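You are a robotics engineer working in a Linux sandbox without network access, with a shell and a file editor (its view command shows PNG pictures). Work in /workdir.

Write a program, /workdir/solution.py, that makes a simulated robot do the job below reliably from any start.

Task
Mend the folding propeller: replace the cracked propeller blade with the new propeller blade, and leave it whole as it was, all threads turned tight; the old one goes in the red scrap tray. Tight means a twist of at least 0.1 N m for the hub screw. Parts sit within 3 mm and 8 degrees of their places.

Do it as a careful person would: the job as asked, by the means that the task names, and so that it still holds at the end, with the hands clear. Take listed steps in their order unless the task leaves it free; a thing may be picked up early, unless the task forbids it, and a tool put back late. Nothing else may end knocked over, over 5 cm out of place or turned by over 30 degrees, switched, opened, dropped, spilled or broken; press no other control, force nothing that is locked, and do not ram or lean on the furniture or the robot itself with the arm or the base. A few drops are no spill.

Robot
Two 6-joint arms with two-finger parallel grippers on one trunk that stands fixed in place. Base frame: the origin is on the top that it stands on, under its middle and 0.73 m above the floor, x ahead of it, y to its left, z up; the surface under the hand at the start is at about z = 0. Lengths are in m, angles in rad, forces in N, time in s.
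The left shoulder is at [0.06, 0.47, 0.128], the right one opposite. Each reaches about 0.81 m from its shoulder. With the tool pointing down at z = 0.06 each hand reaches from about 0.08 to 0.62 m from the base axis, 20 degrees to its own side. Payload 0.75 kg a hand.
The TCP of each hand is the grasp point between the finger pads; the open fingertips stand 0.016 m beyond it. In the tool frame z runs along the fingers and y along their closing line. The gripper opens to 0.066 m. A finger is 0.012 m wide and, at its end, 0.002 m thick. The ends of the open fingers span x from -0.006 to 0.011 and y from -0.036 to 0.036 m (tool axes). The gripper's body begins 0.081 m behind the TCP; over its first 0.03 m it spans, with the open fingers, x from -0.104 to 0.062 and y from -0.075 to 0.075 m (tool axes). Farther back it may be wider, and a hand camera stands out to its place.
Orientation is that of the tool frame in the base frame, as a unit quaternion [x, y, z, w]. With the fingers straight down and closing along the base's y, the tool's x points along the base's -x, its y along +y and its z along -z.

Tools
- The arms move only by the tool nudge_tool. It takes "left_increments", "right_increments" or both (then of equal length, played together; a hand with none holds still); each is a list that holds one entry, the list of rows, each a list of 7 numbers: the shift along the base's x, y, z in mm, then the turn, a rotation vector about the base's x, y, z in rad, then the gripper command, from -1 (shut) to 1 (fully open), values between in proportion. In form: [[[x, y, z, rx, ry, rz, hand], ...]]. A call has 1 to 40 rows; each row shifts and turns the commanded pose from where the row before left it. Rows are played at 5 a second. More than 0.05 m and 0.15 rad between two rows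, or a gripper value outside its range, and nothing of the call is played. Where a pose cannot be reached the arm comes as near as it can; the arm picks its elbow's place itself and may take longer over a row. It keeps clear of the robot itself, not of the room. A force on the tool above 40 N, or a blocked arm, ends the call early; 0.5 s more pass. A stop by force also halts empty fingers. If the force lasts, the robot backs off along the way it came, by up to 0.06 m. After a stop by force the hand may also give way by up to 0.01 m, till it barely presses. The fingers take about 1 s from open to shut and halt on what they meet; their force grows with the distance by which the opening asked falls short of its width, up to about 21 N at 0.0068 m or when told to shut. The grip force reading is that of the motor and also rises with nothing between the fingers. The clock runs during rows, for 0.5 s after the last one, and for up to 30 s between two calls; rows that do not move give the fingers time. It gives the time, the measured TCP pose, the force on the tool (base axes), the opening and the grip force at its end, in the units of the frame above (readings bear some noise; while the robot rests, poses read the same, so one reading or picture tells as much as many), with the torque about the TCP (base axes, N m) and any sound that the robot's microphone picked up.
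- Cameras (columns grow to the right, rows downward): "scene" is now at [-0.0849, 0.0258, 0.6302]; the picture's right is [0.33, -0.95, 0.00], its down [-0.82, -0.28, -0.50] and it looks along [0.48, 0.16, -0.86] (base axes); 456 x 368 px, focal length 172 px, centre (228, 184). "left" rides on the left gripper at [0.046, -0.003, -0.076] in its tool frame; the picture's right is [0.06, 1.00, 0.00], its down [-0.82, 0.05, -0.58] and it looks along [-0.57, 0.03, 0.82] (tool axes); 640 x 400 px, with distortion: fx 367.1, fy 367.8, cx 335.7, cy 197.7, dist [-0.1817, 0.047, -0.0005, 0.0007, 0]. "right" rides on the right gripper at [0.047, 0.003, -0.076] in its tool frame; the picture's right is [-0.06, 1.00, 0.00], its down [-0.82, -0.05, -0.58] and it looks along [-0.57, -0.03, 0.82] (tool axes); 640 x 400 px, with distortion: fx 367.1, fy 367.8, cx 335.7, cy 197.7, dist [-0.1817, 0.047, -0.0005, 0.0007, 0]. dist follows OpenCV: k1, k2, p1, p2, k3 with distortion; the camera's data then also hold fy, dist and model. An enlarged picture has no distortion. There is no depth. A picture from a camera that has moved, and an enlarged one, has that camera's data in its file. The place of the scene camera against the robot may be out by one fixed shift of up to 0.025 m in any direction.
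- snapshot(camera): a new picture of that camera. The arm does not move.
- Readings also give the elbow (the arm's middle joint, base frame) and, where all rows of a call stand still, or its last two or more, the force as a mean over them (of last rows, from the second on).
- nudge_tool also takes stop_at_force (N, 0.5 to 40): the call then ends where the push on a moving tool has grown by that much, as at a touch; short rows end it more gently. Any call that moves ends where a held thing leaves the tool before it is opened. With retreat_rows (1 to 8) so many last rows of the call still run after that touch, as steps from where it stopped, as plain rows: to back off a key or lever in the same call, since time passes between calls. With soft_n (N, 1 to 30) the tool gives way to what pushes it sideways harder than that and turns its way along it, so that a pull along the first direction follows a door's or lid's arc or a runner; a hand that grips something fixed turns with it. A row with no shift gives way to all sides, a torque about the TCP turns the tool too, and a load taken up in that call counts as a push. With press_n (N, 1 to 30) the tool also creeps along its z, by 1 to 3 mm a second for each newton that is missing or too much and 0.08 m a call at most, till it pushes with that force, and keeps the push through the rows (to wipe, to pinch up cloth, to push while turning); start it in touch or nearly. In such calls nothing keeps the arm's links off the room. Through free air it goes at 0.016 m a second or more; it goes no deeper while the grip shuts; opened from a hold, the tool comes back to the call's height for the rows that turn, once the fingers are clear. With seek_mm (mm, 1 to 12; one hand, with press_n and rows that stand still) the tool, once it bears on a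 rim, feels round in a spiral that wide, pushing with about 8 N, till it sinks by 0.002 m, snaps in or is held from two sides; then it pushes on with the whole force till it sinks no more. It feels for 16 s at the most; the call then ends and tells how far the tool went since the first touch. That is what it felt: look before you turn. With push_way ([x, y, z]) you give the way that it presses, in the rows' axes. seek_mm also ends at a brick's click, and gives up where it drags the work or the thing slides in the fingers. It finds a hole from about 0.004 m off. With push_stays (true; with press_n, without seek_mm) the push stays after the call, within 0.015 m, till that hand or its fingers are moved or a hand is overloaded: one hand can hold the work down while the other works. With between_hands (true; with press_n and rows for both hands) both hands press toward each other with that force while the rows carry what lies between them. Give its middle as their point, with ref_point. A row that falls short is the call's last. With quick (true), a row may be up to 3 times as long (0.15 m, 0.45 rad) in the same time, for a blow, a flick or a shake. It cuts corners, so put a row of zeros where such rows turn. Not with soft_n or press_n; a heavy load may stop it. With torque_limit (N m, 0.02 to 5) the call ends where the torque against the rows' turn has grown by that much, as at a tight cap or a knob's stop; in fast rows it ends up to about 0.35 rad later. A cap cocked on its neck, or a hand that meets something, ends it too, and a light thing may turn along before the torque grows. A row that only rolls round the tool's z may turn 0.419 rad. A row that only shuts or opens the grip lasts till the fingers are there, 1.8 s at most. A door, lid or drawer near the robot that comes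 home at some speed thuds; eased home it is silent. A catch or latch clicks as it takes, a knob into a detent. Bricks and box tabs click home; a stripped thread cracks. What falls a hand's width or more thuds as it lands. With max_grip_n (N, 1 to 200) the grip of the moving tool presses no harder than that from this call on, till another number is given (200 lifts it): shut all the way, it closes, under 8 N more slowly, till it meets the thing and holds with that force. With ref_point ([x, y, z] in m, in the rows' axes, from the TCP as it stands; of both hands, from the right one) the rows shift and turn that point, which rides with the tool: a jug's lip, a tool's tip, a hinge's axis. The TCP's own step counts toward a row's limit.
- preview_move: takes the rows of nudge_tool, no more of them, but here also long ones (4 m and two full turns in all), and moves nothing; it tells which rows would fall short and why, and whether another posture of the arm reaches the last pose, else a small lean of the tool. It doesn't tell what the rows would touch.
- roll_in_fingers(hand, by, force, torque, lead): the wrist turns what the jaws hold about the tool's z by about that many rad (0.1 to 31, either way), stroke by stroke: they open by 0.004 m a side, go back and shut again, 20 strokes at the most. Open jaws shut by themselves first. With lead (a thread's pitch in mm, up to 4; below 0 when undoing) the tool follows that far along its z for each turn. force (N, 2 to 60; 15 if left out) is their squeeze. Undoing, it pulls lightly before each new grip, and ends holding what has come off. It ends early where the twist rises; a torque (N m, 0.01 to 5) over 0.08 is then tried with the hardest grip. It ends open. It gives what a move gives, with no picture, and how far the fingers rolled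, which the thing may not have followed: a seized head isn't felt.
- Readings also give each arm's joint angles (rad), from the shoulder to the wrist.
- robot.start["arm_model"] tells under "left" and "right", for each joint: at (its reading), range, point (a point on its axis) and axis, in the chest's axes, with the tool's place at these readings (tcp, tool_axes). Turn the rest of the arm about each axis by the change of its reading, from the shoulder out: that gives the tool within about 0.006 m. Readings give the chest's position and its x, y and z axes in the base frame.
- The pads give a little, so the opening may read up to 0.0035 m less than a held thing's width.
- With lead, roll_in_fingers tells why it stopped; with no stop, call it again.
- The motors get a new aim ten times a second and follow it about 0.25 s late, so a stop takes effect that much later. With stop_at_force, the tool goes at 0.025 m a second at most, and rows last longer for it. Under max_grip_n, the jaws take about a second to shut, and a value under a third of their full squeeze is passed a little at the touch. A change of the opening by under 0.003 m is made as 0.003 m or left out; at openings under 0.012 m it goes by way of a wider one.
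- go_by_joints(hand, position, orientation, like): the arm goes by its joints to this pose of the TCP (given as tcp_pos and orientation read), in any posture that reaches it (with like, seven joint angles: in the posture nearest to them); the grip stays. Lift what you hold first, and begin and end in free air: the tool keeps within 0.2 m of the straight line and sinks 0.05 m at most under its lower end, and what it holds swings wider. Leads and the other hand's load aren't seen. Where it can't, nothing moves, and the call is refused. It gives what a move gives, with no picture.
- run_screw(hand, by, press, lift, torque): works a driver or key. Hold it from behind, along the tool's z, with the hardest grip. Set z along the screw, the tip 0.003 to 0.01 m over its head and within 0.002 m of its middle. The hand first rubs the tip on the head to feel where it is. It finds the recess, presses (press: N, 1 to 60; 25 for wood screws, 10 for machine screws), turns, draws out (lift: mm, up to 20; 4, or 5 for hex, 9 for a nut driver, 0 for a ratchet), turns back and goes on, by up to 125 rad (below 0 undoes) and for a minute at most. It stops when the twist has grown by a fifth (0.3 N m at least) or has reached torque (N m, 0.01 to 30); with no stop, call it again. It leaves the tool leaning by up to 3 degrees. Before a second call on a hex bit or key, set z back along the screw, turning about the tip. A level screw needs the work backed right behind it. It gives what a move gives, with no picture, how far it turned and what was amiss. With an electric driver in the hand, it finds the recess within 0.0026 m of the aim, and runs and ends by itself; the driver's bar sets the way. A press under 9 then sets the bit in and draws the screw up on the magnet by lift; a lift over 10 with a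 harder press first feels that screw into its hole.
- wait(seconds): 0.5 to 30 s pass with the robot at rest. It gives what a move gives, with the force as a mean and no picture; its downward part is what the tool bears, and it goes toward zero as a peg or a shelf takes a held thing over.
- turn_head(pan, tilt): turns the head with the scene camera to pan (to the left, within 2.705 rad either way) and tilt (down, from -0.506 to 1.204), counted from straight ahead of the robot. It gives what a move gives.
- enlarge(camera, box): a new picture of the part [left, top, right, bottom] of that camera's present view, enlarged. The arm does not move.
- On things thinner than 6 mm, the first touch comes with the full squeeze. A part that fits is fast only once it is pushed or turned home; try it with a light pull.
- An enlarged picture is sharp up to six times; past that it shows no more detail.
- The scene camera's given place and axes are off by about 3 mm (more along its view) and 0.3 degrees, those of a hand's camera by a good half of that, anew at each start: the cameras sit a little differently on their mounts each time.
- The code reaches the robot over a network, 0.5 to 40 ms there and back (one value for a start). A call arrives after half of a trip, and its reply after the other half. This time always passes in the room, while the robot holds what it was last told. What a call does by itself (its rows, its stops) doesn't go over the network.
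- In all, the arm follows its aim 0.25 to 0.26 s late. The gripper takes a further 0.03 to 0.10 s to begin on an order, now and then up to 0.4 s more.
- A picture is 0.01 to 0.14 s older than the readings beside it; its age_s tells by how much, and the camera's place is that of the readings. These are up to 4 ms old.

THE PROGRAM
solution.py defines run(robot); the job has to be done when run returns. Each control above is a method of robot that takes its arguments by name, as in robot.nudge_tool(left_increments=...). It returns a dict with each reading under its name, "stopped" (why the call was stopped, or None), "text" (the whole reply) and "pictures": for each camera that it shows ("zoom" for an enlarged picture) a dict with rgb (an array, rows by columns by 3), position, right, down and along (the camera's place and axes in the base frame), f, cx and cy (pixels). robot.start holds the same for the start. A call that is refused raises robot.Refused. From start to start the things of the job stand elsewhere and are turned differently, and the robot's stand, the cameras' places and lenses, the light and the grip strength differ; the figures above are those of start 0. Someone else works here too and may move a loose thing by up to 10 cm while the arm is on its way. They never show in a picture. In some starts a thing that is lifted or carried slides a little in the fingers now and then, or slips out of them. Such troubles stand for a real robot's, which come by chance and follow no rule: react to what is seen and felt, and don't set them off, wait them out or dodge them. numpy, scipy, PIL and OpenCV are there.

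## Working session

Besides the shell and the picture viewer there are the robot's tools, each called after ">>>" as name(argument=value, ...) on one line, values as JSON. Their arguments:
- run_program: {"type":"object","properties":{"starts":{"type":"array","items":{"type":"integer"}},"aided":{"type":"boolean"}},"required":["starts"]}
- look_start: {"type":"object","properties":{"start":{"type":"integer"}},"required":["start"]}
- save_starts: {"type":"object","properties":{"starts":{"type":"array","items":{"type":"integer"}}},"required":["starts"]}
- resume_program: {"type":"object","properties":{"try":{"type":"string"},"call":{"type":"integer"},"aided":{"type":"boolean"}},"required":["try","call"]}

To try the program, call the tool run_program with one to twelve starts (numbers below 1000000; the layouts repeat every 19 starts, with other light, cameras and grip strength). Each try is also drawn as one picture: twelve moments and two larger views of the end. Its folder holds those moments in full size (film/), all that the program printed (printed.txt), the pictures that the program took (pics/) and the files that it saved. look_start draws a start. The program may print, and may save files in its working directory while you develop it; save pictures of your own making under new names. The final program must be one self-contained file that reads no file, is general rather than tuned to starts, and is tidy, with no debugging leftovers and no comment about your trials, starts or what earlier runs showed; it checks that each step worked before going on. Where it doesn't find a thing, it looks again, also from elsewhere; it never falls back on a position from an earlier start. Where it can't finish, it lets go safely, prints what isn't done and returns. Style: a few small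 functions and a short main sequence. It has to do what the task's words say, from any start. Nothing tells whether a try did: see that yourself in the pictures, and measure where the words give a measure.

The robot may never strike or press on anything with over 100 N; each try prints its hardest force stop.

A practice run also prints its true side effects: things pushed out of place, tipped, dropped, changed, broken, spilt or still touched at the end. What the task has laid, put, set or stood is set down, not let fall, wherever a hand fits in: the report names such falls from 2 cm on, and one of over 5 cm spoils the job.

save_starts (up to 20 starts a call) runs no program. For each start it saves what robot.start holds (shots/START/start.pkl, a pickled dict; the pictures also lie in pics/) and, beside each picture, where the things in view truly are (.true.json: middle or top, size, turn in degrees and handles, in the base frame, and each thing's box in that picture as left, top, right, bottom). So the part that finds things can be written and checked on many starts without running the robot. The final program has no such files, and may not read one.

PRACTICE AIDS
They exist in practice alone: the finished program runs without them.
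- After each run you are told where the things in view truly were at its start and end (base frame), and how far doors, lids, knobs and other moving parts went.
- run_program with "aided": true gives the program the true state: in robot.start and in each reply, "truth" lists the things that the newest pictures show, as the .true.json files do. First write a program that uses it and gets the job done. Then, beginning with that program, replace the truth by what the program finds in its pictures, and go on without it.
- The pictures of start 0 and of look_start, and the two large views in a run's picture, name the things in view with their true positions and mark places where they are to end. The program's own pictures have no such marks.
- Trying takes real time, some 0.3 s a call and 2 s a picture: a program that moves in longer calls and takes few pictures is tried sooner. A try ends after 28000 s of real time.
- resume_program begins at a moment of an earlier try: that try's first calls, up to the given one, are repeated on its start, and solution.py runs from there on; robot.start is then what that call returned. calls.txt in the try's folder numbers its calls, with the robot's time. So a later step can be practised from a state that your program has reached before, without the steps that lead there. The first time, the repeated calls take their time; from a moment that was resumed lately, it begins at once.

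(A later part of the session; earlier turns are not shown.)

>>> run_program(starts=[76,58,60,61,62,63,78,84,85,91], aided=true)

```text
start 76: the program ran to its end; ended at 1223 s after 947 calls; force stops 3, the hardest at 46 N; side effects: none; picture: runs/100_start76/film.png
truly, at the start (base frame, m): propeller blade middle [0.305, 0.096, 0.067], turned 90.0 degrees; propeller blade middle [0.125, 0.093, 0.005], turned -66.0 degrees; hub plate middle [0.305, 0.0, 0.08], turned -90.0 degrees; spinner cap middle [0.305, 0.0, 0.094], turned -90.0 degrees; cracked propeller blade middle [0.305, -0.096, 0.067], turned -90.0 degrees; scrap top [0.42, 0.22, 0.004], turned -90.0 degrees; red scrap tray middle [0.42, 0.22, 0.011], turned -90.0 degrees; screw block middle [0.43, 0.017, 0.004], turned -120.0 degrees; propeller leaflet middle [0.589, 0.02, 0.133], turned -89.0 degrees; cross screwdriver middle [0.115, -0.178, 0.015], turned 106.0 degrees; gimbal yoke middle [0.57, -0.33, 0.033], turned -92.0 degrees; camera lens middle [0.41, 0.455, 0.015], turned -90.0 degrees; lens cap middle [0.225, 0.455, 0.006], turned -90.0 degrees
truly, at the end (base frame, m): propeller blade middle [0.305, 0.096, 0.067], turned 90.0 degrees; propeller blade middle [0.371, -0.063, 0.007], turned 19.0 degrees; hub plate middle [0.305, -0.008, 0.099], turned -90.0 degrees; hub screw middle [0.304, 0.002, 0.111], turned 10.0 degrees; hub screw middle [0.305, -0.012, 0.079], turned 90.0 degrees; spinner cap middle [0.409, -0.295, 0.018], turned -91.0 degrees; cracked propeller blade middle [0.298, -0.08, 0.067], turned -82.0 degrees; scrap top [0.42, 0.22, 0.004], turned -90.0 degrees; lens cap middle [0.225, 0.455, 0.006], turned -90.0 degrees; camera lens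 middle [0.41, 0.455, 0.015], turned -90.0 degrees; red scrap tray middle [0.42, 0.22, 0.011], turned -90.0 degrees; large silver thumb nut middle [0.225, 0.53, 0.007], turned -90.0 degrees; cross screwdriver middle [0.115, -0.178, 0.015], turned 106.0 degrees; survey camera middle [0.41, 0.565, 0.022], turned -90.0 degrees; gimbal yoke middle [0.57, -0.33, 0.033], turned -92.0 degrees; pan motor middle [0.225, 0.605, 0.01], turned -90.0 degrees
Trying again: the fingers missed the cracked blade
Trying again: the fingers missed the cracked blade
Trying again: the cracked blade is not where it was
Trying again: the new blade is not where it was
Trying again: the new blade is not where it was
Trying again: the new blade is not where it was

start 58: the program ran to its end; ended at 1458 s after 1033 calls; force stops 0; side effects: pr worn was dropped, not set down; picture: runs/100_start58/film.png
truly, at the start (base frame, m): propeller blade middle [0.355, 0.046, 0.067], turned 90.0 degrees; propeller blade middle [0.194, 0.057, 0.005], turned -133.0 degrees; hub plate middle [0.355, -0.05, 0.08], turned -90.0 degrees; spinner cap middle [0.355, -0.05, 0.094], turned -90.0 degrees; cracked propeller blade middle [0.355, -0.146, 0.067], turned -90.0 degrees; scrap top [0.47, 0.17, 0.004], turned -90.0 degrees; screw block middle [0.423, -0.137, 0.004], turned -96.0 degrees; red scrap tray middle [0.47, 0.17, 0.011], turned -90.0 degrees; cross screwdriver middle [0.173, -0.236, 0.015], turned 78.0 degrees; propeller leaflet middle [0.639, -0.084, 0.133], turned -92.0 degrees; lens cap middle [0.275, 0.405, 0.006], turned -90.0 degrees; camera lens middle [0.46, 0.405, 0.015], turned -90.0 degrees; gimbal yoke middle [0.62, -0.38, 0.033], turned -92.0 degrees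; large silver thumb nut middle [0.275, 0.48, 0.007], turned -90.0 degrees
truly, at the end (base frame, m): propeller blade middle [0.355, 0.046, 0.067], turned 90.0 degrees; propeller blade middle [0.406, 0.007, 0.043], turned 20.0 degrees; hub plate middle [0.355, -0.05, 0.08], turned -90.0 degrees; hub screw middle [0.355, -0.032, 0.079], turned 91.0 degrees; hub screw middle [0.355, -0.068, 0.079], turned 80.0 degrees; spinner cap middle [0.431, -0.345, 0.018], turned -90.0 degrees; cracked propeller blade middle [0.374, -0.091, 0.009], turned 28.0 degrees; scrap top [0.47, 0.17, 0.004], turned -90.0 degrees; screw block middle [0.423, -0.137, 0.004], turned -96.0 degrees; lens cap middle [0.275, 0.405, 0.006], turned -90.0 degrees; large silver thumb nut middle [0.275, 0.48, 0.007], turned -90.0 degrees; camera lens middle [0.46, 0.405, 0.015], turned -90.0 degrees; propeller leaflet middle [0.639, -0.084, 0.133], turned -92.0 degrees; cross screwdriver middle [0.173, -0.236, 0.015], turned 78.0 degrees; pan motor middle [0.275, 0.555, 0.01], turned -90.0 degrees; red scrap tray middle [0.47, 0.17, 0.011], turned -90.0 degrees
Trying again: the cracked blade is not where it was
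Trying again: the cracked blade is not where it was
Trying again: the cracked blade is not where it was
Trying again: the new blade is not where it was
Trying again: the new blade is not where it was
Trying again: the new blade is not where it was

start 60: the program ran to its end; ended at 1313 s after 983 calls; force stops 0; side effects: pr worn was dropped, not set down; picture: runs/100_start60/film.png
truly, at the start (base frame, m): propeller blade middle [0.255, 0.046, 0.067], turned 90.0 degrees; propeller blade middle [0.19, 0.233, 0.005], turned -125.0 degrees; hub plate middle [0.255, -0.05, 0.08], turned -90.0 degrees; spinner cap middle [0.255, -0.05, 0.094], turned -90.0 degrees; cracked propeller blade middle [0.255, -0.146, 0.067], turned -90.0 degrees; scrap top [0.347, 0.028, 0.004], turned -89.0 degrees; red scrap tray middle [0.347, 0.028, 0.011], turned -89.0 degrees; propeller leaflet middle [0.519, 0.016, 0.133], turned -92.0 degrees; screw block middle [0.347, -0.211, 0.004], turned -62.0 degrees; cross screwdriver middle [0.115, -0.156, 0.015], turned 61.0 degrees; camera lens middle [0.36, 0.405, 0.015], turned -90.0 degrees; gimbal yoke middle [0.52, -0.38, 0.033], turned -92.0 degrees; lens cap middle [0.175, 0.405, 0.006], turned -90.0 degrees
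truly, at the end (base frame, m): propeller blade middle [0.255, 0.046, 0.067], turned 90.0 degrees; propeller blade middle [0.341, 0.023, 0.043], turned 8.0 degrees; hub plate middle [0.342, -0.179, 0.015], turned -16.0 degrees; hub screw middle [0.323, -0.175, 0.008], turned 153.0 degrees; hub screw middle [0.358, -0.185, 0.008], turned 168.0 degrees; spinner cap middle [0.392, -0.158, 0.017], turned 78.0 degrees; cracked propeller blade middle [0.268, -0.118, 0.01], turned -31.0 degrees; scrap top [0.347, 0.028, 0.004], turned -89.0 degrees; camera lens middle [0.36, 0.405, 0.015], turned -90.0 degrees; screw block middle [0.347, -0.21, 0.004], turned -62.0 degrees; lens cap middle [0.175, 0.405, 0.006], turned -90.0 degrees; survey camera middle [0.36, 0.515, 0.022], turned -90.0 degrees; large silver thumb nut middle [0.175, 0.48, 0.007], turned -90.0 degrees; gimbal yoke middle [0.52, -0.38, 0.033], turned -92.0 degrees; cross screwdriver middle [0.115, -0.156, 0.015], turned 62.0 degrees; pan motor middle [0.175, 0.555, 0.01], turned -90.0 degrees
Trying again: the cracked blade is not where it was
Trying again: the cracked blade is not where it was
Trying again: the cracked blade is not where it was
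Trying again: the cracked blade is not where it was
Trying again: the new blade is not where it was
Trying again: the new blade is not where it was
Trying again: the new blade is not where it was
Trying again: the spinner cap is not where it was
Trying again: the spinner cap is not where it was
Trying again: the spinner cap is not where it was
Trying again: the hub plate is not where it was
Trying again: the hub plate is not where it was
Trying again: the hub plate is not where it was

start 61: the program ran to its end; ended at 1399 s after 1033 calls; force stops 0; side effects: none; picture: runs/100_start61/film.png
truly, at the start (base frame, m): propeller blade middle [0.355, -0.054, 0.067], turned 90.0 degrees; propeller blade middle [0.162, -0.085, 0.005], turned -46.0 degrees; hub plate middle [0.355, -0.15, 0.08], turned -90.0 degrees; spinner cap middle [0.355, -0.15, 0.094], turned -90.0 degrees; cracked propeller blade middle [0.355, -0.246, 0.067], turned -90.0 degrees; scrap top [0.47, 0.07, 0.004], turned -90.0 degrees; survey camera middle [0.46, 0.415, 0.022], turned -90.0 degrees; pan motor middle [0.275, 0.455, 0.01], turned -90.0 degrees; cross screwdriver middle [0.269, -0.349, 0.015], turned 114.0 degrees; gimbal mounting plate middle [0.36, 0.58, 0.024], turned -90.0 degrees; large silver thumb nut middle [0.275, 0.38, 0.007], turned -90.0 degrees; screw block middle [0.462, -0.307, 0.004], turned -124.0 degrees; camera lens middle [0.46, 0.305, 0.015], turned -90.0 degrees; gimbal leaflet middle [0.631, 0.58, 0.133], turned -90.0 degrees; lens cap middle [0.275, 0.305, 0.006], turned -90.0 degrees; propeller leaflet middle [0.635, -0.139, 0.133], turned -92.0 degrees
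truly, at the end (base frame, m): propeller blade middle [0.357, -0.054, 0.067], turned 89.0 degrees; propeller blade middle [0.354, -0.246, 0.064], turned -91.0 degrees; hub plate middle [0.355, -0.15, 0.094], turned -90.0 degrees; hub screw middle [0.354, -0.131, 0.088], turned 81.0 degrees; hub screw middle [0.355, -0.167, 0.085], turned -121.0 degrees; spinner cap middle [0.425, -0.446, 0.018], turned -87.0 degrees; cracked propeller blade middle [0.308, -0.085, 0.047], turned -49.0 degrees; scrap top [0.47, 0.07, 0.004], turned -90.0 degrees; lens cap middle [0.275, 0.305, 0.006], turned -90.0 degrees; large silver thumb nut middle [0.275, 0.38, 0.007], turned -90.0 degrees; screw block middle [0.462, -0.307, 0.004], turned -124.0 degrees; pan motor middle [0.275, 0.455, 0.01], turned -90.0 degrees; cross screwdriver middle [0.269, -0.349, 0.015], turned 114.0 degrees; camera lens middle [0.46, 0.305, 0.015], turned -90.0 degrees; survey camera middle [0.46, 0.415, 0.022], turned -90.0 degrees; propeller leaflet middle [0.635, -0.139, 0.133], turned -92.0 degrees
Trying again: the cracked blade is not where it was
Trying again: the cracked blade is not where it was
Trying again: the cracked blade is not where it was
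Trying again: the fingers missed the new blade

start 62: the program ran to its end; ended at 1512 s after 1106 calls; force stops 0; side effects: none; picture: runs/100_start62/film.png
truly, at the start (base frame, m): propeller blade middle [0.305, 0.046, 0.067], turned 90.0 degrees; propeller blade middle [0.061, 0.144, 0.005], turned 33.0 degrees; hub plate middle [0.305, -0.05, 0.08], turned -90.0 degrees; spinner cap middle [0.305, -0.05, 0.094], turned -90.0 degrees; cracked propeller blade middle [0.305, -0.146, 0.067], turned -90.0 degrees; scrap top [0.42, 0.17, 0.004], turned -90.0 degrees; screw block middle [0.402, -0.201, 0.004], turned -113.0 degrees; red scrap tray middle [0.42, 0.17, 0.011], turned -90.0 degrees; cross screwdriver middle [0.134, -0.133, 0.015], turned 118.0 degrees; propeller leaflet middle [0.594, -0.029, 0.133], turned -90.0 degrees; camera lens middle [0.41, 0.405, 0.015], turned -90.0 degrees; gimbal yoke middle [0.57, -0.38, 0.033], turned -92.0 degrees; lens cap middle [0.225, 0.405, 0.006], turned -90.0 degrees
truly, at the end (base frame, m): propeller blade middle [0.304, 0.046, 0.067], turned 91.0 degrees; propeller blade middle [0.399, 0.035, 0.016], turned -44.0 degrees; hub plate middle [0.36, -0.109, 0.012], turned -90.0 degrees; spinner cap middle [0.423, -0.35, 0.018], turned -89.0 degrees; cracked propeller blade middle [0.419, 0.174, 0.006], turned -90.0 degrees; scrap top [0.42, 0.17, 0.004], turned -90.0 degrees; lens cap middle [0.225, 0.405, 0.006], turned -90.0 degrees; camera lens middle [0.41, 0.405, 0.015], turned -90.0 degrees; screw block middle [0.402, -0.201, 0.004], turned -113.0 degrees; large silver thumb nut middle [0.225, 0.48, 0.007], turned -90.0 degrees; survey camera middle [0.41, 0.515, 0.022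], turned -90.0 degrees; red scrap tray middle [0.42, 0.17, 0.011], turned -90.0 degrees; pan motor middle [0.225, 0.555, 0.01], turned -90.0 degrees; cross screwdriver middle [0.134, -0.133, 0.015], turned 118.0 degrees; gimbal yoke middle [0.57, -0.38, 0.033], turned -92.0 degrees; gimbal mounting plate middle [0.31, 0.68, 0.024], turned -90.0 degrees
Trying again: the new blade is not where it was
Trying again: the new blade is not where it was
Trying again: the new blade is not where it was

start 63: the program ran to its end; ended at 1597 s after 1196 calls; force stops 0; side effects: none; picture: runs/100_start63/film.png
truly, at the start (base frame, m): propeller blade middle [0.305, 0.046, 0.067], turned 90.0 degrees; propeller blade middle [0.142, 0.074, 0.005], turned -128.0 degrees; hub plate middle [0.305, -0.05, 0.08], turned -90.0 degrees; spinner cap middle [0.305, -0.05, 0.094], turned -90.0 degrees; cracked propeller blade middle [0.305, -0.146, 0.067], turned -90.0 degrees; scrap top [0.42, 0.17, 0.004], turned -90.0 degrees; red scrap tray middle [0.42, 0.17, 0.011], turned -90.0 degrees; cross screwdriver middle [0.156, -0.258, 0.015], turned 79.0 degrees; screw block middle [0.386, -0.032, 0.004], turned -77.0 degrees; propeller leaflet middle [0.581, 0.012, 0.133], turned -88.0 degrees; camera lens middle [0.41, 0.405, 0.015], turned -90.0 degrees; lens cap middle [0.225, 0.405, 0.006], turned -90.0 degrees; gimbal yoke middle [0.57, -0.38, 0.033], turned -92.0 degrees; large silver thumb nut middle [0.225, 0.48, 0.007], turned -90.0 degrees; survey camera middle [0.41, 0.515, 0.022], turned -90.0 degrees
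truly, at the end (base frame, m): propeller blade middle [0.306, 0.046, 0.067], turned 89.0 degrees; propeller blade middle [0.305, -0.146, 0.064], turned -90.0 degrees; hub plate middle [0.363, -0.11, 0.008], turned -87.0 degrees; hub screw middle [0.392, -0.086, 0.004], turned 75.0 degrees; spinner cap middle [0.424, -0.352, 0.018], turned -90.0 degrees; cracked propeller blade middle [0.42, 0.172, 0.006], turned -90.0 degrees; scrap top [0.42, 0.17, 0.004], turned -90.0 degrees; lens cap middle [0.225, 0.405, 0.006], turned -90.0 degrees; camera lens middle [0.41, 0.405, 0.015], turned -90.0 degrees; cross screwdriver middle [0.156, -0.258, 0.015], turned 79.0 degrees; large silver thumb nut middle [0.225, 0.48, 0.007], turned -90.0 degrees; survey camera middle [0.41, 0.515, 0.022], turned -90.0 degrees; red scrap tray middle [0.42, 0.17, 0.011], turned -90.0 degrees; pan motor middle [0.225, 0.555, 0.01], turned -90.0 degrees; gimbal yoke middle [0.57, -0.38, 0.033], turned -92.0 degrees; screw block middle [0.386, -0.032, 0.004], turned -77.0 degrees
Trying again: the fingers missed the cracked blade
Trying again: the cracked blade is not where it was
Trying again: the new blade is not where it was

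start 78: the program ran to its end; ended at 1273 s after 994 calls; force stops 0; side effects: pr worn was dropped, not set down; picture: runs/100_start78/film.png
truly, at the start (base frame, m): propeller blade middle [0.355, 0.046, 0.067], turned 90.0 degrees; propeller blade middle [0.185, 0.082, 0.005], turned 171.0 degrees; hub plate middle [0.355, -0.05, 0.08], turned -90.0 degrees; spinner cap middle [0.355, -0.05, 0.094], turned -90.0 degrees; cracked propeller blade middle [0.355, -0.146, 0.067], turned -90.0 degrees; scrap top [0.47, 0.17, 0.004], turned -90.0 degrees; screw block middle [0.455, -0.158, 0.004], turned -113.0 degrees; cross screwdriver middle [0.377, -0.308, 0.015], turned 45.0 degrees; propeller leaflet middle [0.626, -0.074, 0.133], turned -90.0 degrees; red scrap tray middle [0.47, 0.17, 0.011], turned -90.0 degrees; lens cap middle [0.275, 0.405, 0.006], turned -90.0 degrees; camera lens middle [0.46, 0.405, 0.015], turned -90.0 degrees
truly, at the end (base frame, m): propeller blade middle [0.355, 0.046, 0.067], turned 90.0 degrees; propeller blade middle [0.354, -0.146, 0.067], turned -91.0 degrees; hub plate middle [0.355, -0.05, 0.08], turned -90.0 degrees; hub screw middle [0.355, -0.032, 0.079], turned 52.0 degrees; hub screw middle [0.355, -0.068, 0.079], turned 87.0 degrees; spinner cap middle [0.424, -0.092, 0.017], turned -138.0 degrees; cracked propeller blade middle [0.383, -0.111, 0.009], turned -26.0 degrees; scrap top [0.47, 0.17, 0.004], turned -90.0 degrees; screw block middle [0.455, -0.158, 0.004], turned -113.0 degrees; lens cap middle [0.275, 0.405, 0.006], turned -90.0 degrees; large silver thumb nut middle [0.275, 0.48, 0.007], turned -90.0 degrees; camera lens middle [0.46, 0.405, 0.015], turned -90.0 degrees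; propeller leaflet middle [0.626, -0.074, 0.133], turned -90.0 degrees; cross screwdriver middle [0.377, -0.308, 0.015], turned 45.0 degrees; red scrap tray middle [0.47, 0.17, 0.011], turned -90.0 degrees; pan motor middle [0.275, 0.555, 0.01], turned -90.0 degrees
Trying again: the cracked blade is not where it was
Trying again: the cracked blade is not where it was
Trying again: the cracked blade is not where it was
Trying again: the spinner cap is not where it was
Trying again: the fingers missed the spinner cap
Trying again: the spinner cap is not where it was

start 84: the program ran to its end; ended at 1141 s after 907 calls; force stops 0; side effects: none; picture: runs/100_start84/film.png
truly, at the start (base frame, m): propeller blade middle [0.355, 0.046, 0.067], turned 90.0 degrees; propeller blade middle [0.191, 0.049, 0.005], turned -26.0 degrees; hub plate middle [0.355, -0.05, 0.08], turned -90.0 degrees; spinner cap middle [0.355, -0.05, 0.094], turned -90.0 degrees; cracked propeller blade middle [0.355, -0.146, 0.067], turned -90.0 degrees; scrap top [0.47, 0.17, 0.004], turned -90.0 degrees; red scrap tray middle [0.47, 0.17, 0.011], turned -90.0 degrees; cross screwdriver middle [0.165, -0.235, 0.015], turned 67.0 degrees; screw block middle [0.462, -0.112, 0.004], turned -117.0 degrees; lens cap middle [0.275, 0.405, 0.006], turned -90.0 degrees; camera lens middle [0.46, 0.405, 0.015], turned -90.0 degrees; propeller leaflet middle [0.63, -0.029, 0.133], turned -93.0 degrees; large silver thumb nut middle [0.275, 0.48, 0.007], turned -90.0 degrees; gimbal yoke middle [0.62, -0.38, 0.033], turned -92.0 degrees
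truly, at the end (base frame, m): propeller blade middle [0.356, 0.046, 0.067], turned 89.0 degrees; propeller blade middle [0.355, -0.145, 0.064], turned -90.0 degrees; hub plate middle [0.424, -0.209, 0.008], turned -91.0 degrees; hub screw middle [0.427, -0.193, 0.007], turned 20.0 degrees; hub screw middle [0.424, -0.233, 0.006], turned -1.0 degrees; spinner cap middle [0.402, -0.103, 0.017], turned -46.0 degrees; cracked propeller blade middle [0.304, 0.046, 0.04], turned 48.0 degrees; scrap top [0.47, 0.17, 0.004], turned -90.0 degrees; lens cap middle [0.275, 0.405, 0.006], turned -90.0 degrees; large silver thumb nut middle [0.275, 0.48, 0.007], turned -90.0 degrees; cross screwdriver middle [0.165, -0.235, 0.015], turned 67.0 degrees; camera lens middle [0.46, 0.405, 0.015], turned -90.0 degrees; pan motor middle [0.275, 0.555, 0.01], turned -90.0 degrees; survey camera middle [0.46, 0.515, 0.022], turned -90.0 degrees; red scrap tray middle [0.47, 0.17, 0.011], turned -90.0 degrees; screw block middle [0.464, -0.112, 0.004], turned -116.0 degrees
Trying again: the right arm was held up on its way: stopped in row 27 (right hand): the held thing left the tool; the commanded pose is now the measured one
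Trying again: the cracked blade is not where it was
Trying again: the cracked blade is not where it was
Trying again: the fingers missed the spinner cap

start 85: the program ran to its end; ended at 1370 s after 1037 calls; force stops 0; side effects: pr scrap was pushed out of place; pr worn was dropped, not set down; pr scrap was dropped, not set down; picture: runs/100_start85/film.png
truly, at the start (base frame, m): propeller blade middle [0.255, 0.046, 0.067], turned 90.0 degrees; propeller blade middle [0.164, 0.031, 0.005], turned -69.0 degrees; spinner cap middle [0.255, -0.05, 0.094], turned -90.0 degrees; cracked propeller blade middle [0.255, -0.146, 0.067], turned -90.0 degrees; scrap top [0.37, 0.17, 0.004], turned -90.0 degrees; red scrap tray middle [0.37, 0.17, 0.011], turned -90.0 degrees; screw block middle [0.382, -0.201, 0.004], turned -83.0 degrees; propeller leaflet middle [0.531, -0.024, 0.133], turned -87.0 degrees; camera lens middle [0.36, 0.405, 0.015], turned -90.0 degrees; cross screwdriver middle [0.037, -0.174, 0.015], turned 102.0 degrees; gimbal yoke middle [0.52, -0.38, 0.033], turned -92.0 degrees; lens cap middle [0.175, 0.405, 0.006], turned -90.0 degrees
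truly, at the end (base frame, m): propeller blade middle [0.255, 0.046, 0.067], turned 91.0 degrees; propeller blade middle [0.314, 0.007, 0.045], turned -8.0 degrees; hub plate middle [0.301, -0.082, 0.026], turned -90.0 degrees; spinner cap middle [0.439, -0.446, 0.018], turned -89.0 degrees; cracked propeller blade middle [0.243, 0.372, 0.012], turned 151.0 degrees; scrap top [0.336, 0.251, 0.004], turned 153.0 degrees; camera lens middle [0.36, 0.405, 0.015], turned -90.0 degrees; red scrap tray middle [0.336, 0.251, 0.011], turned 153.0 degrees; lens cap middle [0.175, 0.405, 0.006], turned -90.0 degrees; screw block middle [0.382, -0.201, 0.004], turned -83.0 degrees; survey camera middle [0.36, 0.515, 0.022], turned -90.0 degrees; large silver thumb nut middle [0.175, 0.48, 0.007], turned -90.0 degrees; gimbal yoke middle [0.52, -0.38, 0.033], turned -92.0 degrees; pan motor middle [0.175, 0.555, 0.01], turned -90.0 degrees; cross screwdriver middle [0.037, -0.174, 0.015], turned 102.0 degrees; propeller leaflet middle [0.535, -0.026, 0.133], turned -88.0 degrees
Trying again: the scrap tray is not where it was
Trying again: the new blade is not where it was
Trying again: the new blade is not where it was
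Trying again: the new blade is not where it was

start 91: the program ran to its end; ended at 1465 s after 1119 calls; force stops 0; side effects: none; picture: runs/100_start91/film.png
truly, at the start (base frame, m): propeller blade middle [0.305, -0.004, 0.067], turned 90.0 degrees; propeller blade middle [0.129, 0.074, 0.005], turned -79.0 degrees; hub plate middle [0.305, -0.1, 0.08], turned -90.0 degrees; spinner cap middle [0.305, -0.1, 0.094], turned -90.0 degrees; cracked propeller blade middle [0.305, -0.196, 0.067], turned -90.0 degrees; scrap top [0.42, 0.12, 0.004], turned -90.0 degrees; red scrap tray middle [0.42, 0.12, 0.011], turned -90.0 degrees; screw block middle [0.419, -0.136, 0.004], turned -107.0 degrees; cross screwdriver middle [0.123, -0.203, 0.015], turned 111.0 degrees; propeller leaflet middle [0.578, -0.121, 0.133], turned -90.0 degrees; camera lens middle [0.41, 0.355, 0.015], turned -90.0 degrees; lens cap middle [0.225, 0.355, 0.006], turned -90.0 degrees; large silver thumb nut middle [0.225, 0.43, 0.007], turned -90.0 degrees
truly, at the end (base frame, m): propeller blade middle [0.305, -0.004, 0.067], turned 90.0 degrees; propeller blade middle [0.304, -0.196, 0.064], turned -91.0 degrees; hub plate middle [0.367, -0.173, 0.008], turned -86.0 degrees; hub screw middle [0.34, -0.205, 0.008], turned -145.0 degrees; spinner cap middle [0.432, -0.383, 0.018], turned -91.0 degrees; cracked propeller blade middle [0.42, 0.122, 0.009], turned -91.0 degrees; scrap top [0.42, 0.12, 0.004], turned -90.0 degrees; lens cap middle [0.225, 0.355, 0.006], turned -90.0 degrees; camera lens middle [0.41, 0.355, 0.015], turned -90.0 degrees; large silver thumb nut middle [0.225, 0.43, 0.007], turned -90.0 degrees; survey camera middle [0.41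, 0.465, 0.022], turned -90.0 degrees; pan motor middle [0.225, 0.505, 0.01], turned -90.0 degrees; cross screwdriver middle [0.123, -0.203, 0.015], turned 111.0 degrees; screw block middle [0.419, -0.136, 0.004], turned -107.0 degrees; red scrap tray middle [0.42, 0.12, 0.011], turned -90.0 degrees; gimbal yoke middle [0.57, -0.43, 0.033], turned -92.0 degrees
Trying again: the cracked blade is not in the tray
Trying again: the cracked blade is not where it was
```

```bash
cd /workdir; for s in 76 58 60 61 62 63 78 84 85 91; do echo "## $s $(grep -h 'ON BLOCK' runs/100_start$s/log.txt | cut -c1-22)"; grep -E '^(DROP|FOUND|FAILED|DONE|leaning|on edge|orient)' runs/100_start$s/log.txt | tr -s ' ' | sed -E 's/propeller //;s/(cracked|new) blade //;s/\[ /[/;s/\. / /g;s/\.\]/]/g' | uniq | awk '/^leaning/{if(l++>0)next} /^DROP/{l=0} {printf "%s%s", (/^DROP/&&NR>1?"\n":" | "), $0}' | cut -c1-260; echo; done
```

```text
## 76 ON BLOCK [30.6  8.9] [
 | DROP u0.03 [-1 -19 90] [(302, -97, 72, -89, 14, 59, 86)]  | FOUND [294 -99 78] yaw -91 slope 2 t602
DROP u0.86 [-38 -3 130] [(291, -88, 72, -83, 3, 62, 82)]  | leaning 7 0.68 [286 -98 67] yaw -85 slope 0 | FOUND [286 -98 67] yaw -85 slope 0 t666 | FAILED it went wrong too often [(297, -86, 67, -86, 0, 62, 72)]
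DROP blade u0.41 [-0 -18 92] [(307, -96, 72, -90, 18, 58, 86)]  | FOUND [301 -99 72] yaw -91 slope -1 t894
DROP blade u0.25 [-1 -18 125] [(306, -98, 73, -89, 3, 63, 83)]  | FOUND [300 -101 70] yaw -90 slope -3 t934
DROP blade u0.93 [-30 -5 132] [(371, -63, 7, 19, 171, -10, 23)]  | leaning 8 0.59 [362 -63 17] yaw 15 slope -8 | FOUND [362 -63 17] yaw 15 slope -8 t1008 | FAILED it went wrong too often [(371, -63, 7, 19, 171, -10, 23)]
DROP spinner cap u0.21 [1 -2 105] [(305, 0, 95, -91, 0, 78, 113)]  | FOUND [300 -3 77] yaw -1 slope 1 t1141 | DONE [(409, -295, 18, -91, 0, 0, 35)]
DROP hub plate u0.44 [0 -1 117] [(305, -8, 99, -90, 55, 72, 125)] [(304, 2, 111, 10, 86, 104, 118), (305, -12, 79, 90, 55, 70, 88)] | FAILED the right arm cannot reach [445 -41 155] [(305, -8, 99, -90, 55, 72, 125)]

## 58 ON BLOCK [30.1  8.9] [
 | DROP u0.52 [-86 37 141] [(305, -111, 5, -90, 0, 0, 10)]  | FOUND [296 -114 8] yaw -91 slope -0 t589
DROP u0.97 [-75 32 139] [(249, 47, 11, 121, 4, -1, 22)]  | leaning 9 0.68 [351 -206 52] yaw -65 slope -32 | FOUND [351 -206 52] yaw -65 slope -32 t725 | FAILED it went wrong too often [(261, 20, 10, 120, 3, 0, 20)]
DROP blade u0.08 [-0 -19 122] [(371, -140, 39, -114, 157, 0, 79)]  | leaning 7 0.65 [263 22 5] yaw 112 slope 0 | FOUND [263 22 5] yaw 112 slope 0 t984
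DROP blade u0.82 [-41 12 139] [(377, -139, 35, -110, 159, -1, 72)]  | leaning 7 0.33 [366 -138 49] yaw -108 slope 28 | FOUND [366 -138 49] yaw -108 slope 28 t1104 | on edge right 0 to [260 0 13 -14.1 18.4 -103.8] 1
DROP blade u0.87 [-51 17 139] [(379, 4, 65, 32, 158, 35, 96)]  | leaning 7 0.59 [408 20 57] yaw 15 slope -36 | FOUND [408 20 57] yaw 15 slope -36 t1275 | FAILED it went wrong too often [(379, 4, 65, 32, 158, 35, 96)]
DROP spinner cap u0.16 [-3 0 112] [(353, -47, 101, -91, 5, 81, 122)]  | FOUND [348 -53 82] yaw -1 slope 3 t1375 | DONE [(431, -345, 18, -90, 0, 0, 35)]
DROP hub plate u0.30 [-1 0 130] [(355, -50, 80, -90, 0, 72, 88)] [(355, -32, 79, 91, 0, 71, 86), (355, -68, 79, 80, 0, 71, 86)] | orient 0 0.77 | FOUND [350 -54 72] yaw 89 slope 1 t1458

## 60 ON BLOCK [30.2  9.3] [
 | DROP u0.80 [-19 49 140] [(153, -120, 8, -96, 25, -5, 22)]  | FOUND [151 -110 13] yaw 79 slope 1 t613
DROP u0.36 [-1 -18 110] [(254, -150, 72, -87, 5, 60, 84)]  | FOUND [253 -148 78] yaw -89 slope 2 t669
DROP u0.90 [-1 -14 139] [(268, -118, 10, -31, 168, 1, 19)]  | leaning 7 0.83 [246 -104 5] yaw 149 slope 0 | FOUND [246 -104 5] yaw 149 slope 0 t742 | FAILED it went wrong too often [(268, -118, 10, -31, 168, 1, 19)]
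DROP blade u0.81 [-4 -9 142] [(238, -158, 11, 66, 160, -2, 23)]  | leaning 7 0.63 [235 -154 13] yaw 66 slope 4 | FOUND [235 -154 13] yaw 66 slope 4 t953
DROP blade u0.11 [-1 -18 96] [(252, -147, 68, -86, 168, 51, 85)]  | FOUND [251 -146 69] yaw -86 slope -2 t1005
DROP blade u0.54 [-7 22 137] [(341, 23, 43, 8, 20, 7, 79)]  | leaning 8 0.65 [346 23 41] yaw 6 slope -24 | FOUND [346 23 41] yaw 6 slope -24 t1078 | FAILED it went wrong too often [(341, 23, 43, 8, 20, 7, 79)]
DROP spinner cap u0.98 [89 -81 119] [(392, -158, 17, 78, 122, -20, 54)]  | FOUND [401 -156 5] yaw -1 slope -3 t1226 | FAILED it went wrong too often [(392, -158, 17, 78, 122, -20, 54)] | orient 0 0.68 | orient -2 0.75 | FAILED it went wrong too often [(342, -1

## 61 ON BLOCK [28.9  7.1] [
 | DROP u0.29 [-0 -18 103] [(356, -246, 67, -89, 0, 62, 72)]  | FOUND [355 -251 67] yaw -89 slope 0 t561
DROP u0.16 [-1 -19 109] [(356, -246, 67, -89, 0, 62, 72)]  | FOUND [355 -251 67] yaw -89 slope -0 t604
DROP u0.62 [-50 83 140] [(331, -87, 58, -56, 56, -7, 124)]  | leaning 8 0.72 [342 -290 47] yaw -91 slope -28 | FOUND [342 -290 47] yaw -91 slope -28 t680 | FAILED it went wrong too often [(331, -87, 58, -56, 56, -7, 124)]
DROP blade u0.08 [-1 -20 127] [(336, -215, 9, 179, 166, -3, 21)]  | leaning 7 0.83 [339 -223 5] yaw -180 slope 0 | FOUND [339 -223 5] yaw -180 slope 0 t909
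DROP blade u0.19 [-1 -18 105] [(364, -246, 64, -98, 175, 53, 74)]  | FOUND [363 -250 67] yaw -97 slope -1 t1003
DROP blade u0.46 [-9 6 132] [(342, -220, 11, -18, 14, -1, 23)]  | leaning 7 0.75 [346 -224 5] yaw -17 slope 0 | FOUND [346 -224 5] yaw -17 slope 0 t1093
DROP blade u0.65 [-78 117 141] [(270, -162, 2, -60, 174, -10, 13)]  | FOUND [267 -166 5] yaw -61 slope 0 t1188 | DONE [(354, -246, 64, -91, 177, 54, 74)]
DROP spinner cap u0.31 [-1 -1 101] [(346, -150, 98, -87, 36, 67, 128)]  | FOUND [354 -154 81] yaw -0 slope -4 t1322 | DONE [(425, -446, 18, -87, 0, 0, 35)]
DROP hub plate u0.41 [1 -2 108] [(355, -150, 94, -90, 8, 81, 107)] [(354, -131, 88, 81, 10, 80, 97), (355, -167, 85, -121, 8, 77, 94)] | orient 3 0.44 | FOUND [353 -155 84] yaw 91 slope 5 t1399

## 62 ON BLOCK [29.9  9. ] [
 | DROP u0.22 [-0 -19 125] [(304, -148, 72, -88, 7, 59, 84)]  | FOUND [298 -151 69] yaw -88 slope -3 t604
DROP u0.50 [-17 -0 142] [(308, -108, 9, 8, 166, -2, 20)]  | leaning 6 0.84 [302 -110 13] yaw 9 slope 4 | FOUND [302 -110 13] yaw 9 slope 4 t665
DROP u0.27 [-1 -20 112] [(318, -150, 63, -104, 170, 52, 74)]  | leaning 7 0.75 [311 -155 67] yaw -103 slope 0 | FOUND [311 -155 67] yaw -103 slope 0 t749
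DROP u0.13 [-0 -18 113] [(313, -146, 64, -96, 177, 54, 74)]  | FOUND [311 -150 59] yaw -93 slope -5 t796 | DONE [(419, 174, 6, -90, 174, -6, 17)] | on edge left 4 to [204 96 13 -18.2 -10.5 59.4] 1
DROP blade u0.72 [-47 36 141] [(397, 53, 24, 58, 13, -1, 50)]  | leaning 8 0.82 [396 49 19] yaw 55 slope 8 | FOUND [396 49 19] yaw 55 slope 8 t1079
DROP blade u0.98 [-23 9 141] [(281, -142, 36, -68, 159, -2, 74)]  | leaning 7 0.84 [277 -149 38] yaw -68 slope 20 | FOUND [277 -149 38] yaw -68 slope 20 t1194
DROP blade u0.96 [-22 11 140] [(399, 35, 16, -44, 58, -2, 34)]  | leaning 7 0.68 [393 35 13] yaw -45 slope 4 | FOUND [393 35 13] yaw -45 slope 4 t1320 | on edge right 0 to [228 -32 13 -15.7 15.7 -89 ] 1 | FAILED it went wrong too often [(399, 35, 16, -44, 58, 
DROP spinner cap u0.13 [0 -1 112] [(305, -50, 95, -90, 0, 78, 113)]  | FOUND [300 -53 77] yaw -0 slope 0 t1432 | DONE [(423, -350, 18, -89, 0, 0, 35)]
DROP hub plate u0.77 [87 -116 129] [(360, -109, 12, -90, 9, 0, 24)] [(360, -90, 8, 41, 14, -1, 16), (359, -126, 8, 88, 0, 0, 15)] | orient -29 0.13 | FAILED the screws are no longer in the hub plate [(360, -109, 12, -90, 9, 0, 24)]

## 63 ON BLOCK [31.5 10.3] [
 | DROP u0.11 [-2 -20 106] [(306, -146, 67, -89, 0, 62, 72)]  | FOUND [301 -145 67] yaw -89 slope -0 t601
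DROP u0.61 [-39 26 140] [(155, 66, 9, 117, 169, -1, 19)]  | leaning 9 0.59 [147 65 13] yaw 118 slope 4 | FOUND [147 65 13] yaw 118 slope 4 t683
DROP u0.58 [-14 -1 139] [(308, -148, 68, -93, 158, 49, 87)]  | FOUND [303 -148 70] yaw -94 slope -3 t737
DROP u0.37 [-1 -20 102] [(304, -146, 70, -88, 146, 52, 88)]  | leaning 7 0.69 [297 -145 67] yaw -85 slope 0 | FOUND [297 -145 67] yaw -85 slope 0 t812 | DONE [(420, 172, 6, -90, 174, -6, 17)]
DROP blade u0.37 [-0 -20 85] [(306, -149, 71, -93, 9, 58, 85)]  | FOUND [301 -148 85] yaw -91 slope 7 t1064
DROP blade u0.57 [-54 40 140] [(225, -92, 5, -62, 0, 0, 10)]  | FOUND [215 -92 10] yaw -62 slope -1 t1104
DROP blade u0.54 [-10 -4 142] [(355, -157, 10, -4, 7, -2, 22)]  | leaning 7 0.89 [346 -160 11] yaw -5 slope -4 | FOUND [346 -160 11] yaw -5 slope -4 t1219
DROP blade u0.59 [-41 29 140] [(260, 46, 5, 87, 156, -12, 21)]  | FOUND [246 46 18] yaw 88 slope 2 t1371 | DONE [(305, -146, 64, -90, 177, 54, 73)]
DROP spinner cap u0.28 [-3 1 97] [(296, -49, 97, -99, 39, 64, 131)]  | FOUND [299 -50 82] yaw 0 slope -2 t1509 | DONE [(424, -352, 18, -90, 0, 0, 35)]
DROP hub plate u0.77 [88 -118 129] [(363, -110, 8, -87, 0, 0, 16)] [(392, -86, 4, 75, 75, -4, 13), (367, -127, 8, 81, 78, -1, 17)] | orient 85 0.13 | FAILED the screws are no longer in the hub plate [(363, -110, 8, -87, 0, 0, 16)]

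## 78 ON BLOCK [29.9  9. ] [
 | DROP u0.32 [-0 -20 79] [(355, -148, 72, -89, 4, 60, 83)]  | FOUND [356 -147 73] yaw -85 slope -1 t596
DROP u0.42 [-0 -18 87] [(354, -147, 72, -88, 8, 59, 84)]  | FOUND [355 -146 71] yaw -86 slope -1 t637
DROP u0.93 [-42 10 135] [(383, -117, 11, -31, 178, 3, 19)]  | leaning 7 0.71 [361 -106 5] yaw 152 slope 0 | FOUND [361 -106 5] yaw 152 slope 0 t704 | FAILED it went wrong too often [(383, -117, 11, -31, 178, 3, 19)]
DROP blade u0.58 [-8 -15 138] [(323, -150, 42, -57, 25, 0, 85)]  | leaning 7 0.82 [322 -151 32] yaw -57 slope 16 | FOUND [322 -151 32] yaw -57 slope 16 t948
DROP blade u0.53 [-43 11 139] [(235, -163, 5, -76, 0, 0, 10)]  | FOUND [231 -160 5] yaw -76 slope 0 t990
DROP blade u0.32 [-3 -18 93] [(353, -146, 72, -89, 8, 59, 85)]  | FOUND [347 -143 72] yaw -92 slope -2 t1038
DROP blade u0.05 [0 -20 110] [(355, -146, 67, -90, 0, 62, 72)]  | FOUND [353 -142 66] yaw -89 slope 0 t1083 | DONE [(354, -146, 67, -90, 0, 62, 72)]
DROP spinner cap u0.56 [57 -127 120] [(419, -98, 17, -142, 123, -22, 56)]  | FOUND [420 -86 10] yaw 0 slope -3 t1171 | FAILED it went wrong too often [(421, -93, 17, -143, 122, -25, 59)]
DROP hub plate u0.39 [0 -3 121] [(355, -50, 80, -90, 0, 72, 88)] [(355, -32, 79, 52, 0, 71, 86), (355, -68, 79, 87, 0, 71, 86)] | orient 0 0.79 | FOUND [352 -48 72] yaw 90 slope 1 t1273

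## 84 ON BLOCK [31.4  8.7] [
 | DROP u0.88 [-75 28 131] [(300, 75, 2, 83, 174, -10, 13)]  | leaning 7 0.86 [294 75 5] yaw 84 slope 0 | FOUND [294 75 5] yaw 84 slope 0 t596 | on edge left 0 to [260 80 13 -17.1 -13.1 74.2] 1 | on edge left 0 to [260 80 13 -17.1 -13.1 74.2] 1 | FAILED it wen
DROP blade u0.58 [-86 36 131] [(295, -104, 5, -76, 0, 0, 10)]  | FOUND [288 -103 10] yaw -76 slope -1 t812
DROP blade u0.94 [-34 7 140] [(344, -166, 10, 5, 166, -1, 20)]  | leaning 6 0.79 [341 -165 13] yaw 3 slope 4 | FOUND [341 -165 13] yaw 3 slope 4 t876
DROP blade u0.33 [-1 -20 105] [(354, -146, 64, -91, 177, 54, 73)]  | FOUND [351 -144 67] yaw -90 slope -0 t924
DROP blade u0.10 [0 -19 76] [(355, -146, 64, -90, 177, 54, 73)]  | FOUND [352 -144 67] yaw -90 slope -0 t964 | DONE [(355, -145, 64, -90, 177, 54, 73)]
DROP spinner cap u0.86 [38 -61 119] [(406, -91, 18, -80, 140, -15, 51)]  | FOUND [412 -90 6] yaw -0 slope -3 t1064 | FAILED there is no room in reach for the spinner cap [(402, -103, 17, -46, 122, -21, 54)]
DROP hub plate u0.66 [72 -218 134] [(424, -209, 8, -91, 0, 0, 16)] [(427, -193, 7, 20, 51, -4, 17), (424, -233, 6, -1, 90, -1, 13)] | orient -37 0.12 | FAILED the screws are no longer in the hub plate [(424, -209, 8, -91, 0, 0, 16)]

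## 85 ON BLOCK [31.3  7.9] [
 | DROP u0.48 [-2 0 139] [(286, -120, 11, -17, 13, 0, 21)]  | leaning 7 0.96 [289 -126 5] yaw -20 slope 0 | FOUND [289 -126 5] yaw -20 slope 0 t672
DROP u0.02 [-2 -18 93] [(254, -148, 72, -88, 6, 60, 84)]  | FOUND [252 -149 71] yaw -92 slope -2 t761
DROP u0.01 [-2 -18 128] [(254, -146, 67, -91, 0, 62, 72)]  | FOUND [256 -147 67] yaw -90 slope 0 t802
DROP u0.48 [-10 27 140] [(321, 1, 5, -89, 0, 0, 10)]  | leaning 9 0.70 [319 -1 5] yaw -91 slope 0 | FOUND [319 -1 5] yaw -91 slope 0 t885 | FAILED the scrap tray was not found [(226, 352, 172, 164, 25, 128, 215)]
DROP blade u0.02 [0 -18 118] [(242, -146, 64, -76, 176, 54, 73)]  | leaning 7 0.78 [242 -152 67] yaw -77 slope 0 | FOUND [242 -152 67] yaw -77 slope 0 t1054
DROP blade u0.74 [-11 26 140] [(314, 7, 45, -8, 31, -4, 94)]  | leaning 8 0.74 [317 2 57] yaw -8 slope -36 | FOUND [317 2 57] yaw -8 slope -36 t1133 | FAILED it went wrong too often [(314, 7, 45, -8, 31, -4, 94)]
DROP spinner cap u0.74 [127 -143 123] [(346, -132, 18, -90, 0, 0, 35)]  | FOUND [345 -136 2] yaw -0 slope 0 t1288 | DONE [(439, -446, 18, -89, 0, 0, 35)]
DROP hub plate u0.65 [87 -83 131] [(301, -82, 26, -90, 52, -9, 61)] [(385, -107, 4, 130, 75, -4, 13), (318, -100, 4, 140, 75, -4, 13)] | orient -26 0.19 | FAILED the screws are no longer in the hub plate [(301, -82, 26, -90, 52, -9, 61)]

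## 91 ON BLOCK [30.8  8.4] [
 | DROP u0.92 [-49 71 141] [(214, -170, 5, -111, 0, 0, 10)]  | FOUND [213 -168 5] yaw -110 slope 0 t566
DROP u0.02 [-1 -19 100] [(302, -197, 72, -89, 9, 59, 85)]  | FOUND [302 -194 79] yaw -90 slope 3 t659
DROP u0.34 [-1 -19 76] [(306, -196, 67, -89, 0, 62, 72)]  | FOUND [307 -193 66] yaw -89 slope -0 t702
DROP u0.61 [-51 74 141] [(227, 39, 5, 114, 0, 0, 10)]  | FOUND [225 41 7] yaw 114 slope -0 t745 | leaning 6 0.62 [434 126 19] yaw -80 slope 8 | DONE [(420, 122, 9, -91, 0, 4, 14)]
DROP blade u0.36 [1 -18 77] [(305, -196, 71, -91, 11, 58, 84)]  | FOUND [309 -194 63] yaw -85 slope -4 t987
DROP blade u0.55 [-8 1 141] [(275, -160, 11, -49, 7, -1, 23)]  | leaning 7 0.82 [274 -159 5] yaw -48 slope 0 | FOUND [274 -159 5] yaw -48 slope 0 t1063
DROP blade u0.02 [-0 -18 105] [(309, -197, 72, -94, 37, 56, 88)]  | leaning 7 0.67 [306 -197 67] yaw -94 slope 0 | FOUND [306 -197 67] yaw -94 slope 0 t1194
DROP blade u0.68 [-1 -12 138] [(271, -198, 9, -32, 174, -1, 18)]  | leaning 7 0.89 [271 -195 5] yaw -31 slope 0 | FOUND [271 -195 5] yaw -31 slope 0 t1278 | DONE [(304, -196, 64, -91, 177, 54, 73)]
DROP spinner cap u0.09 [-1 -1 98] [(296, -101, 97, -100, 38, 64, 131)]  | FOUND [305 -100 81] yaw 0 slope -2 t1382 | DONE [(432, -383, 18, -91, 0, 0, 35)]
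DROP hub plate u0.96 [89 -119 132] [(367, -173, 8, -86, 0, 0, 16)] [(366, -155, 8, 86, 0, 0, 15), (340, -205, 8, -145, 114, 0, 16)] | orient -87 0.18 | FAILED the screws are no longer in the hub plate [(367, -173, 8, -86, 0, 0, 16)]
```

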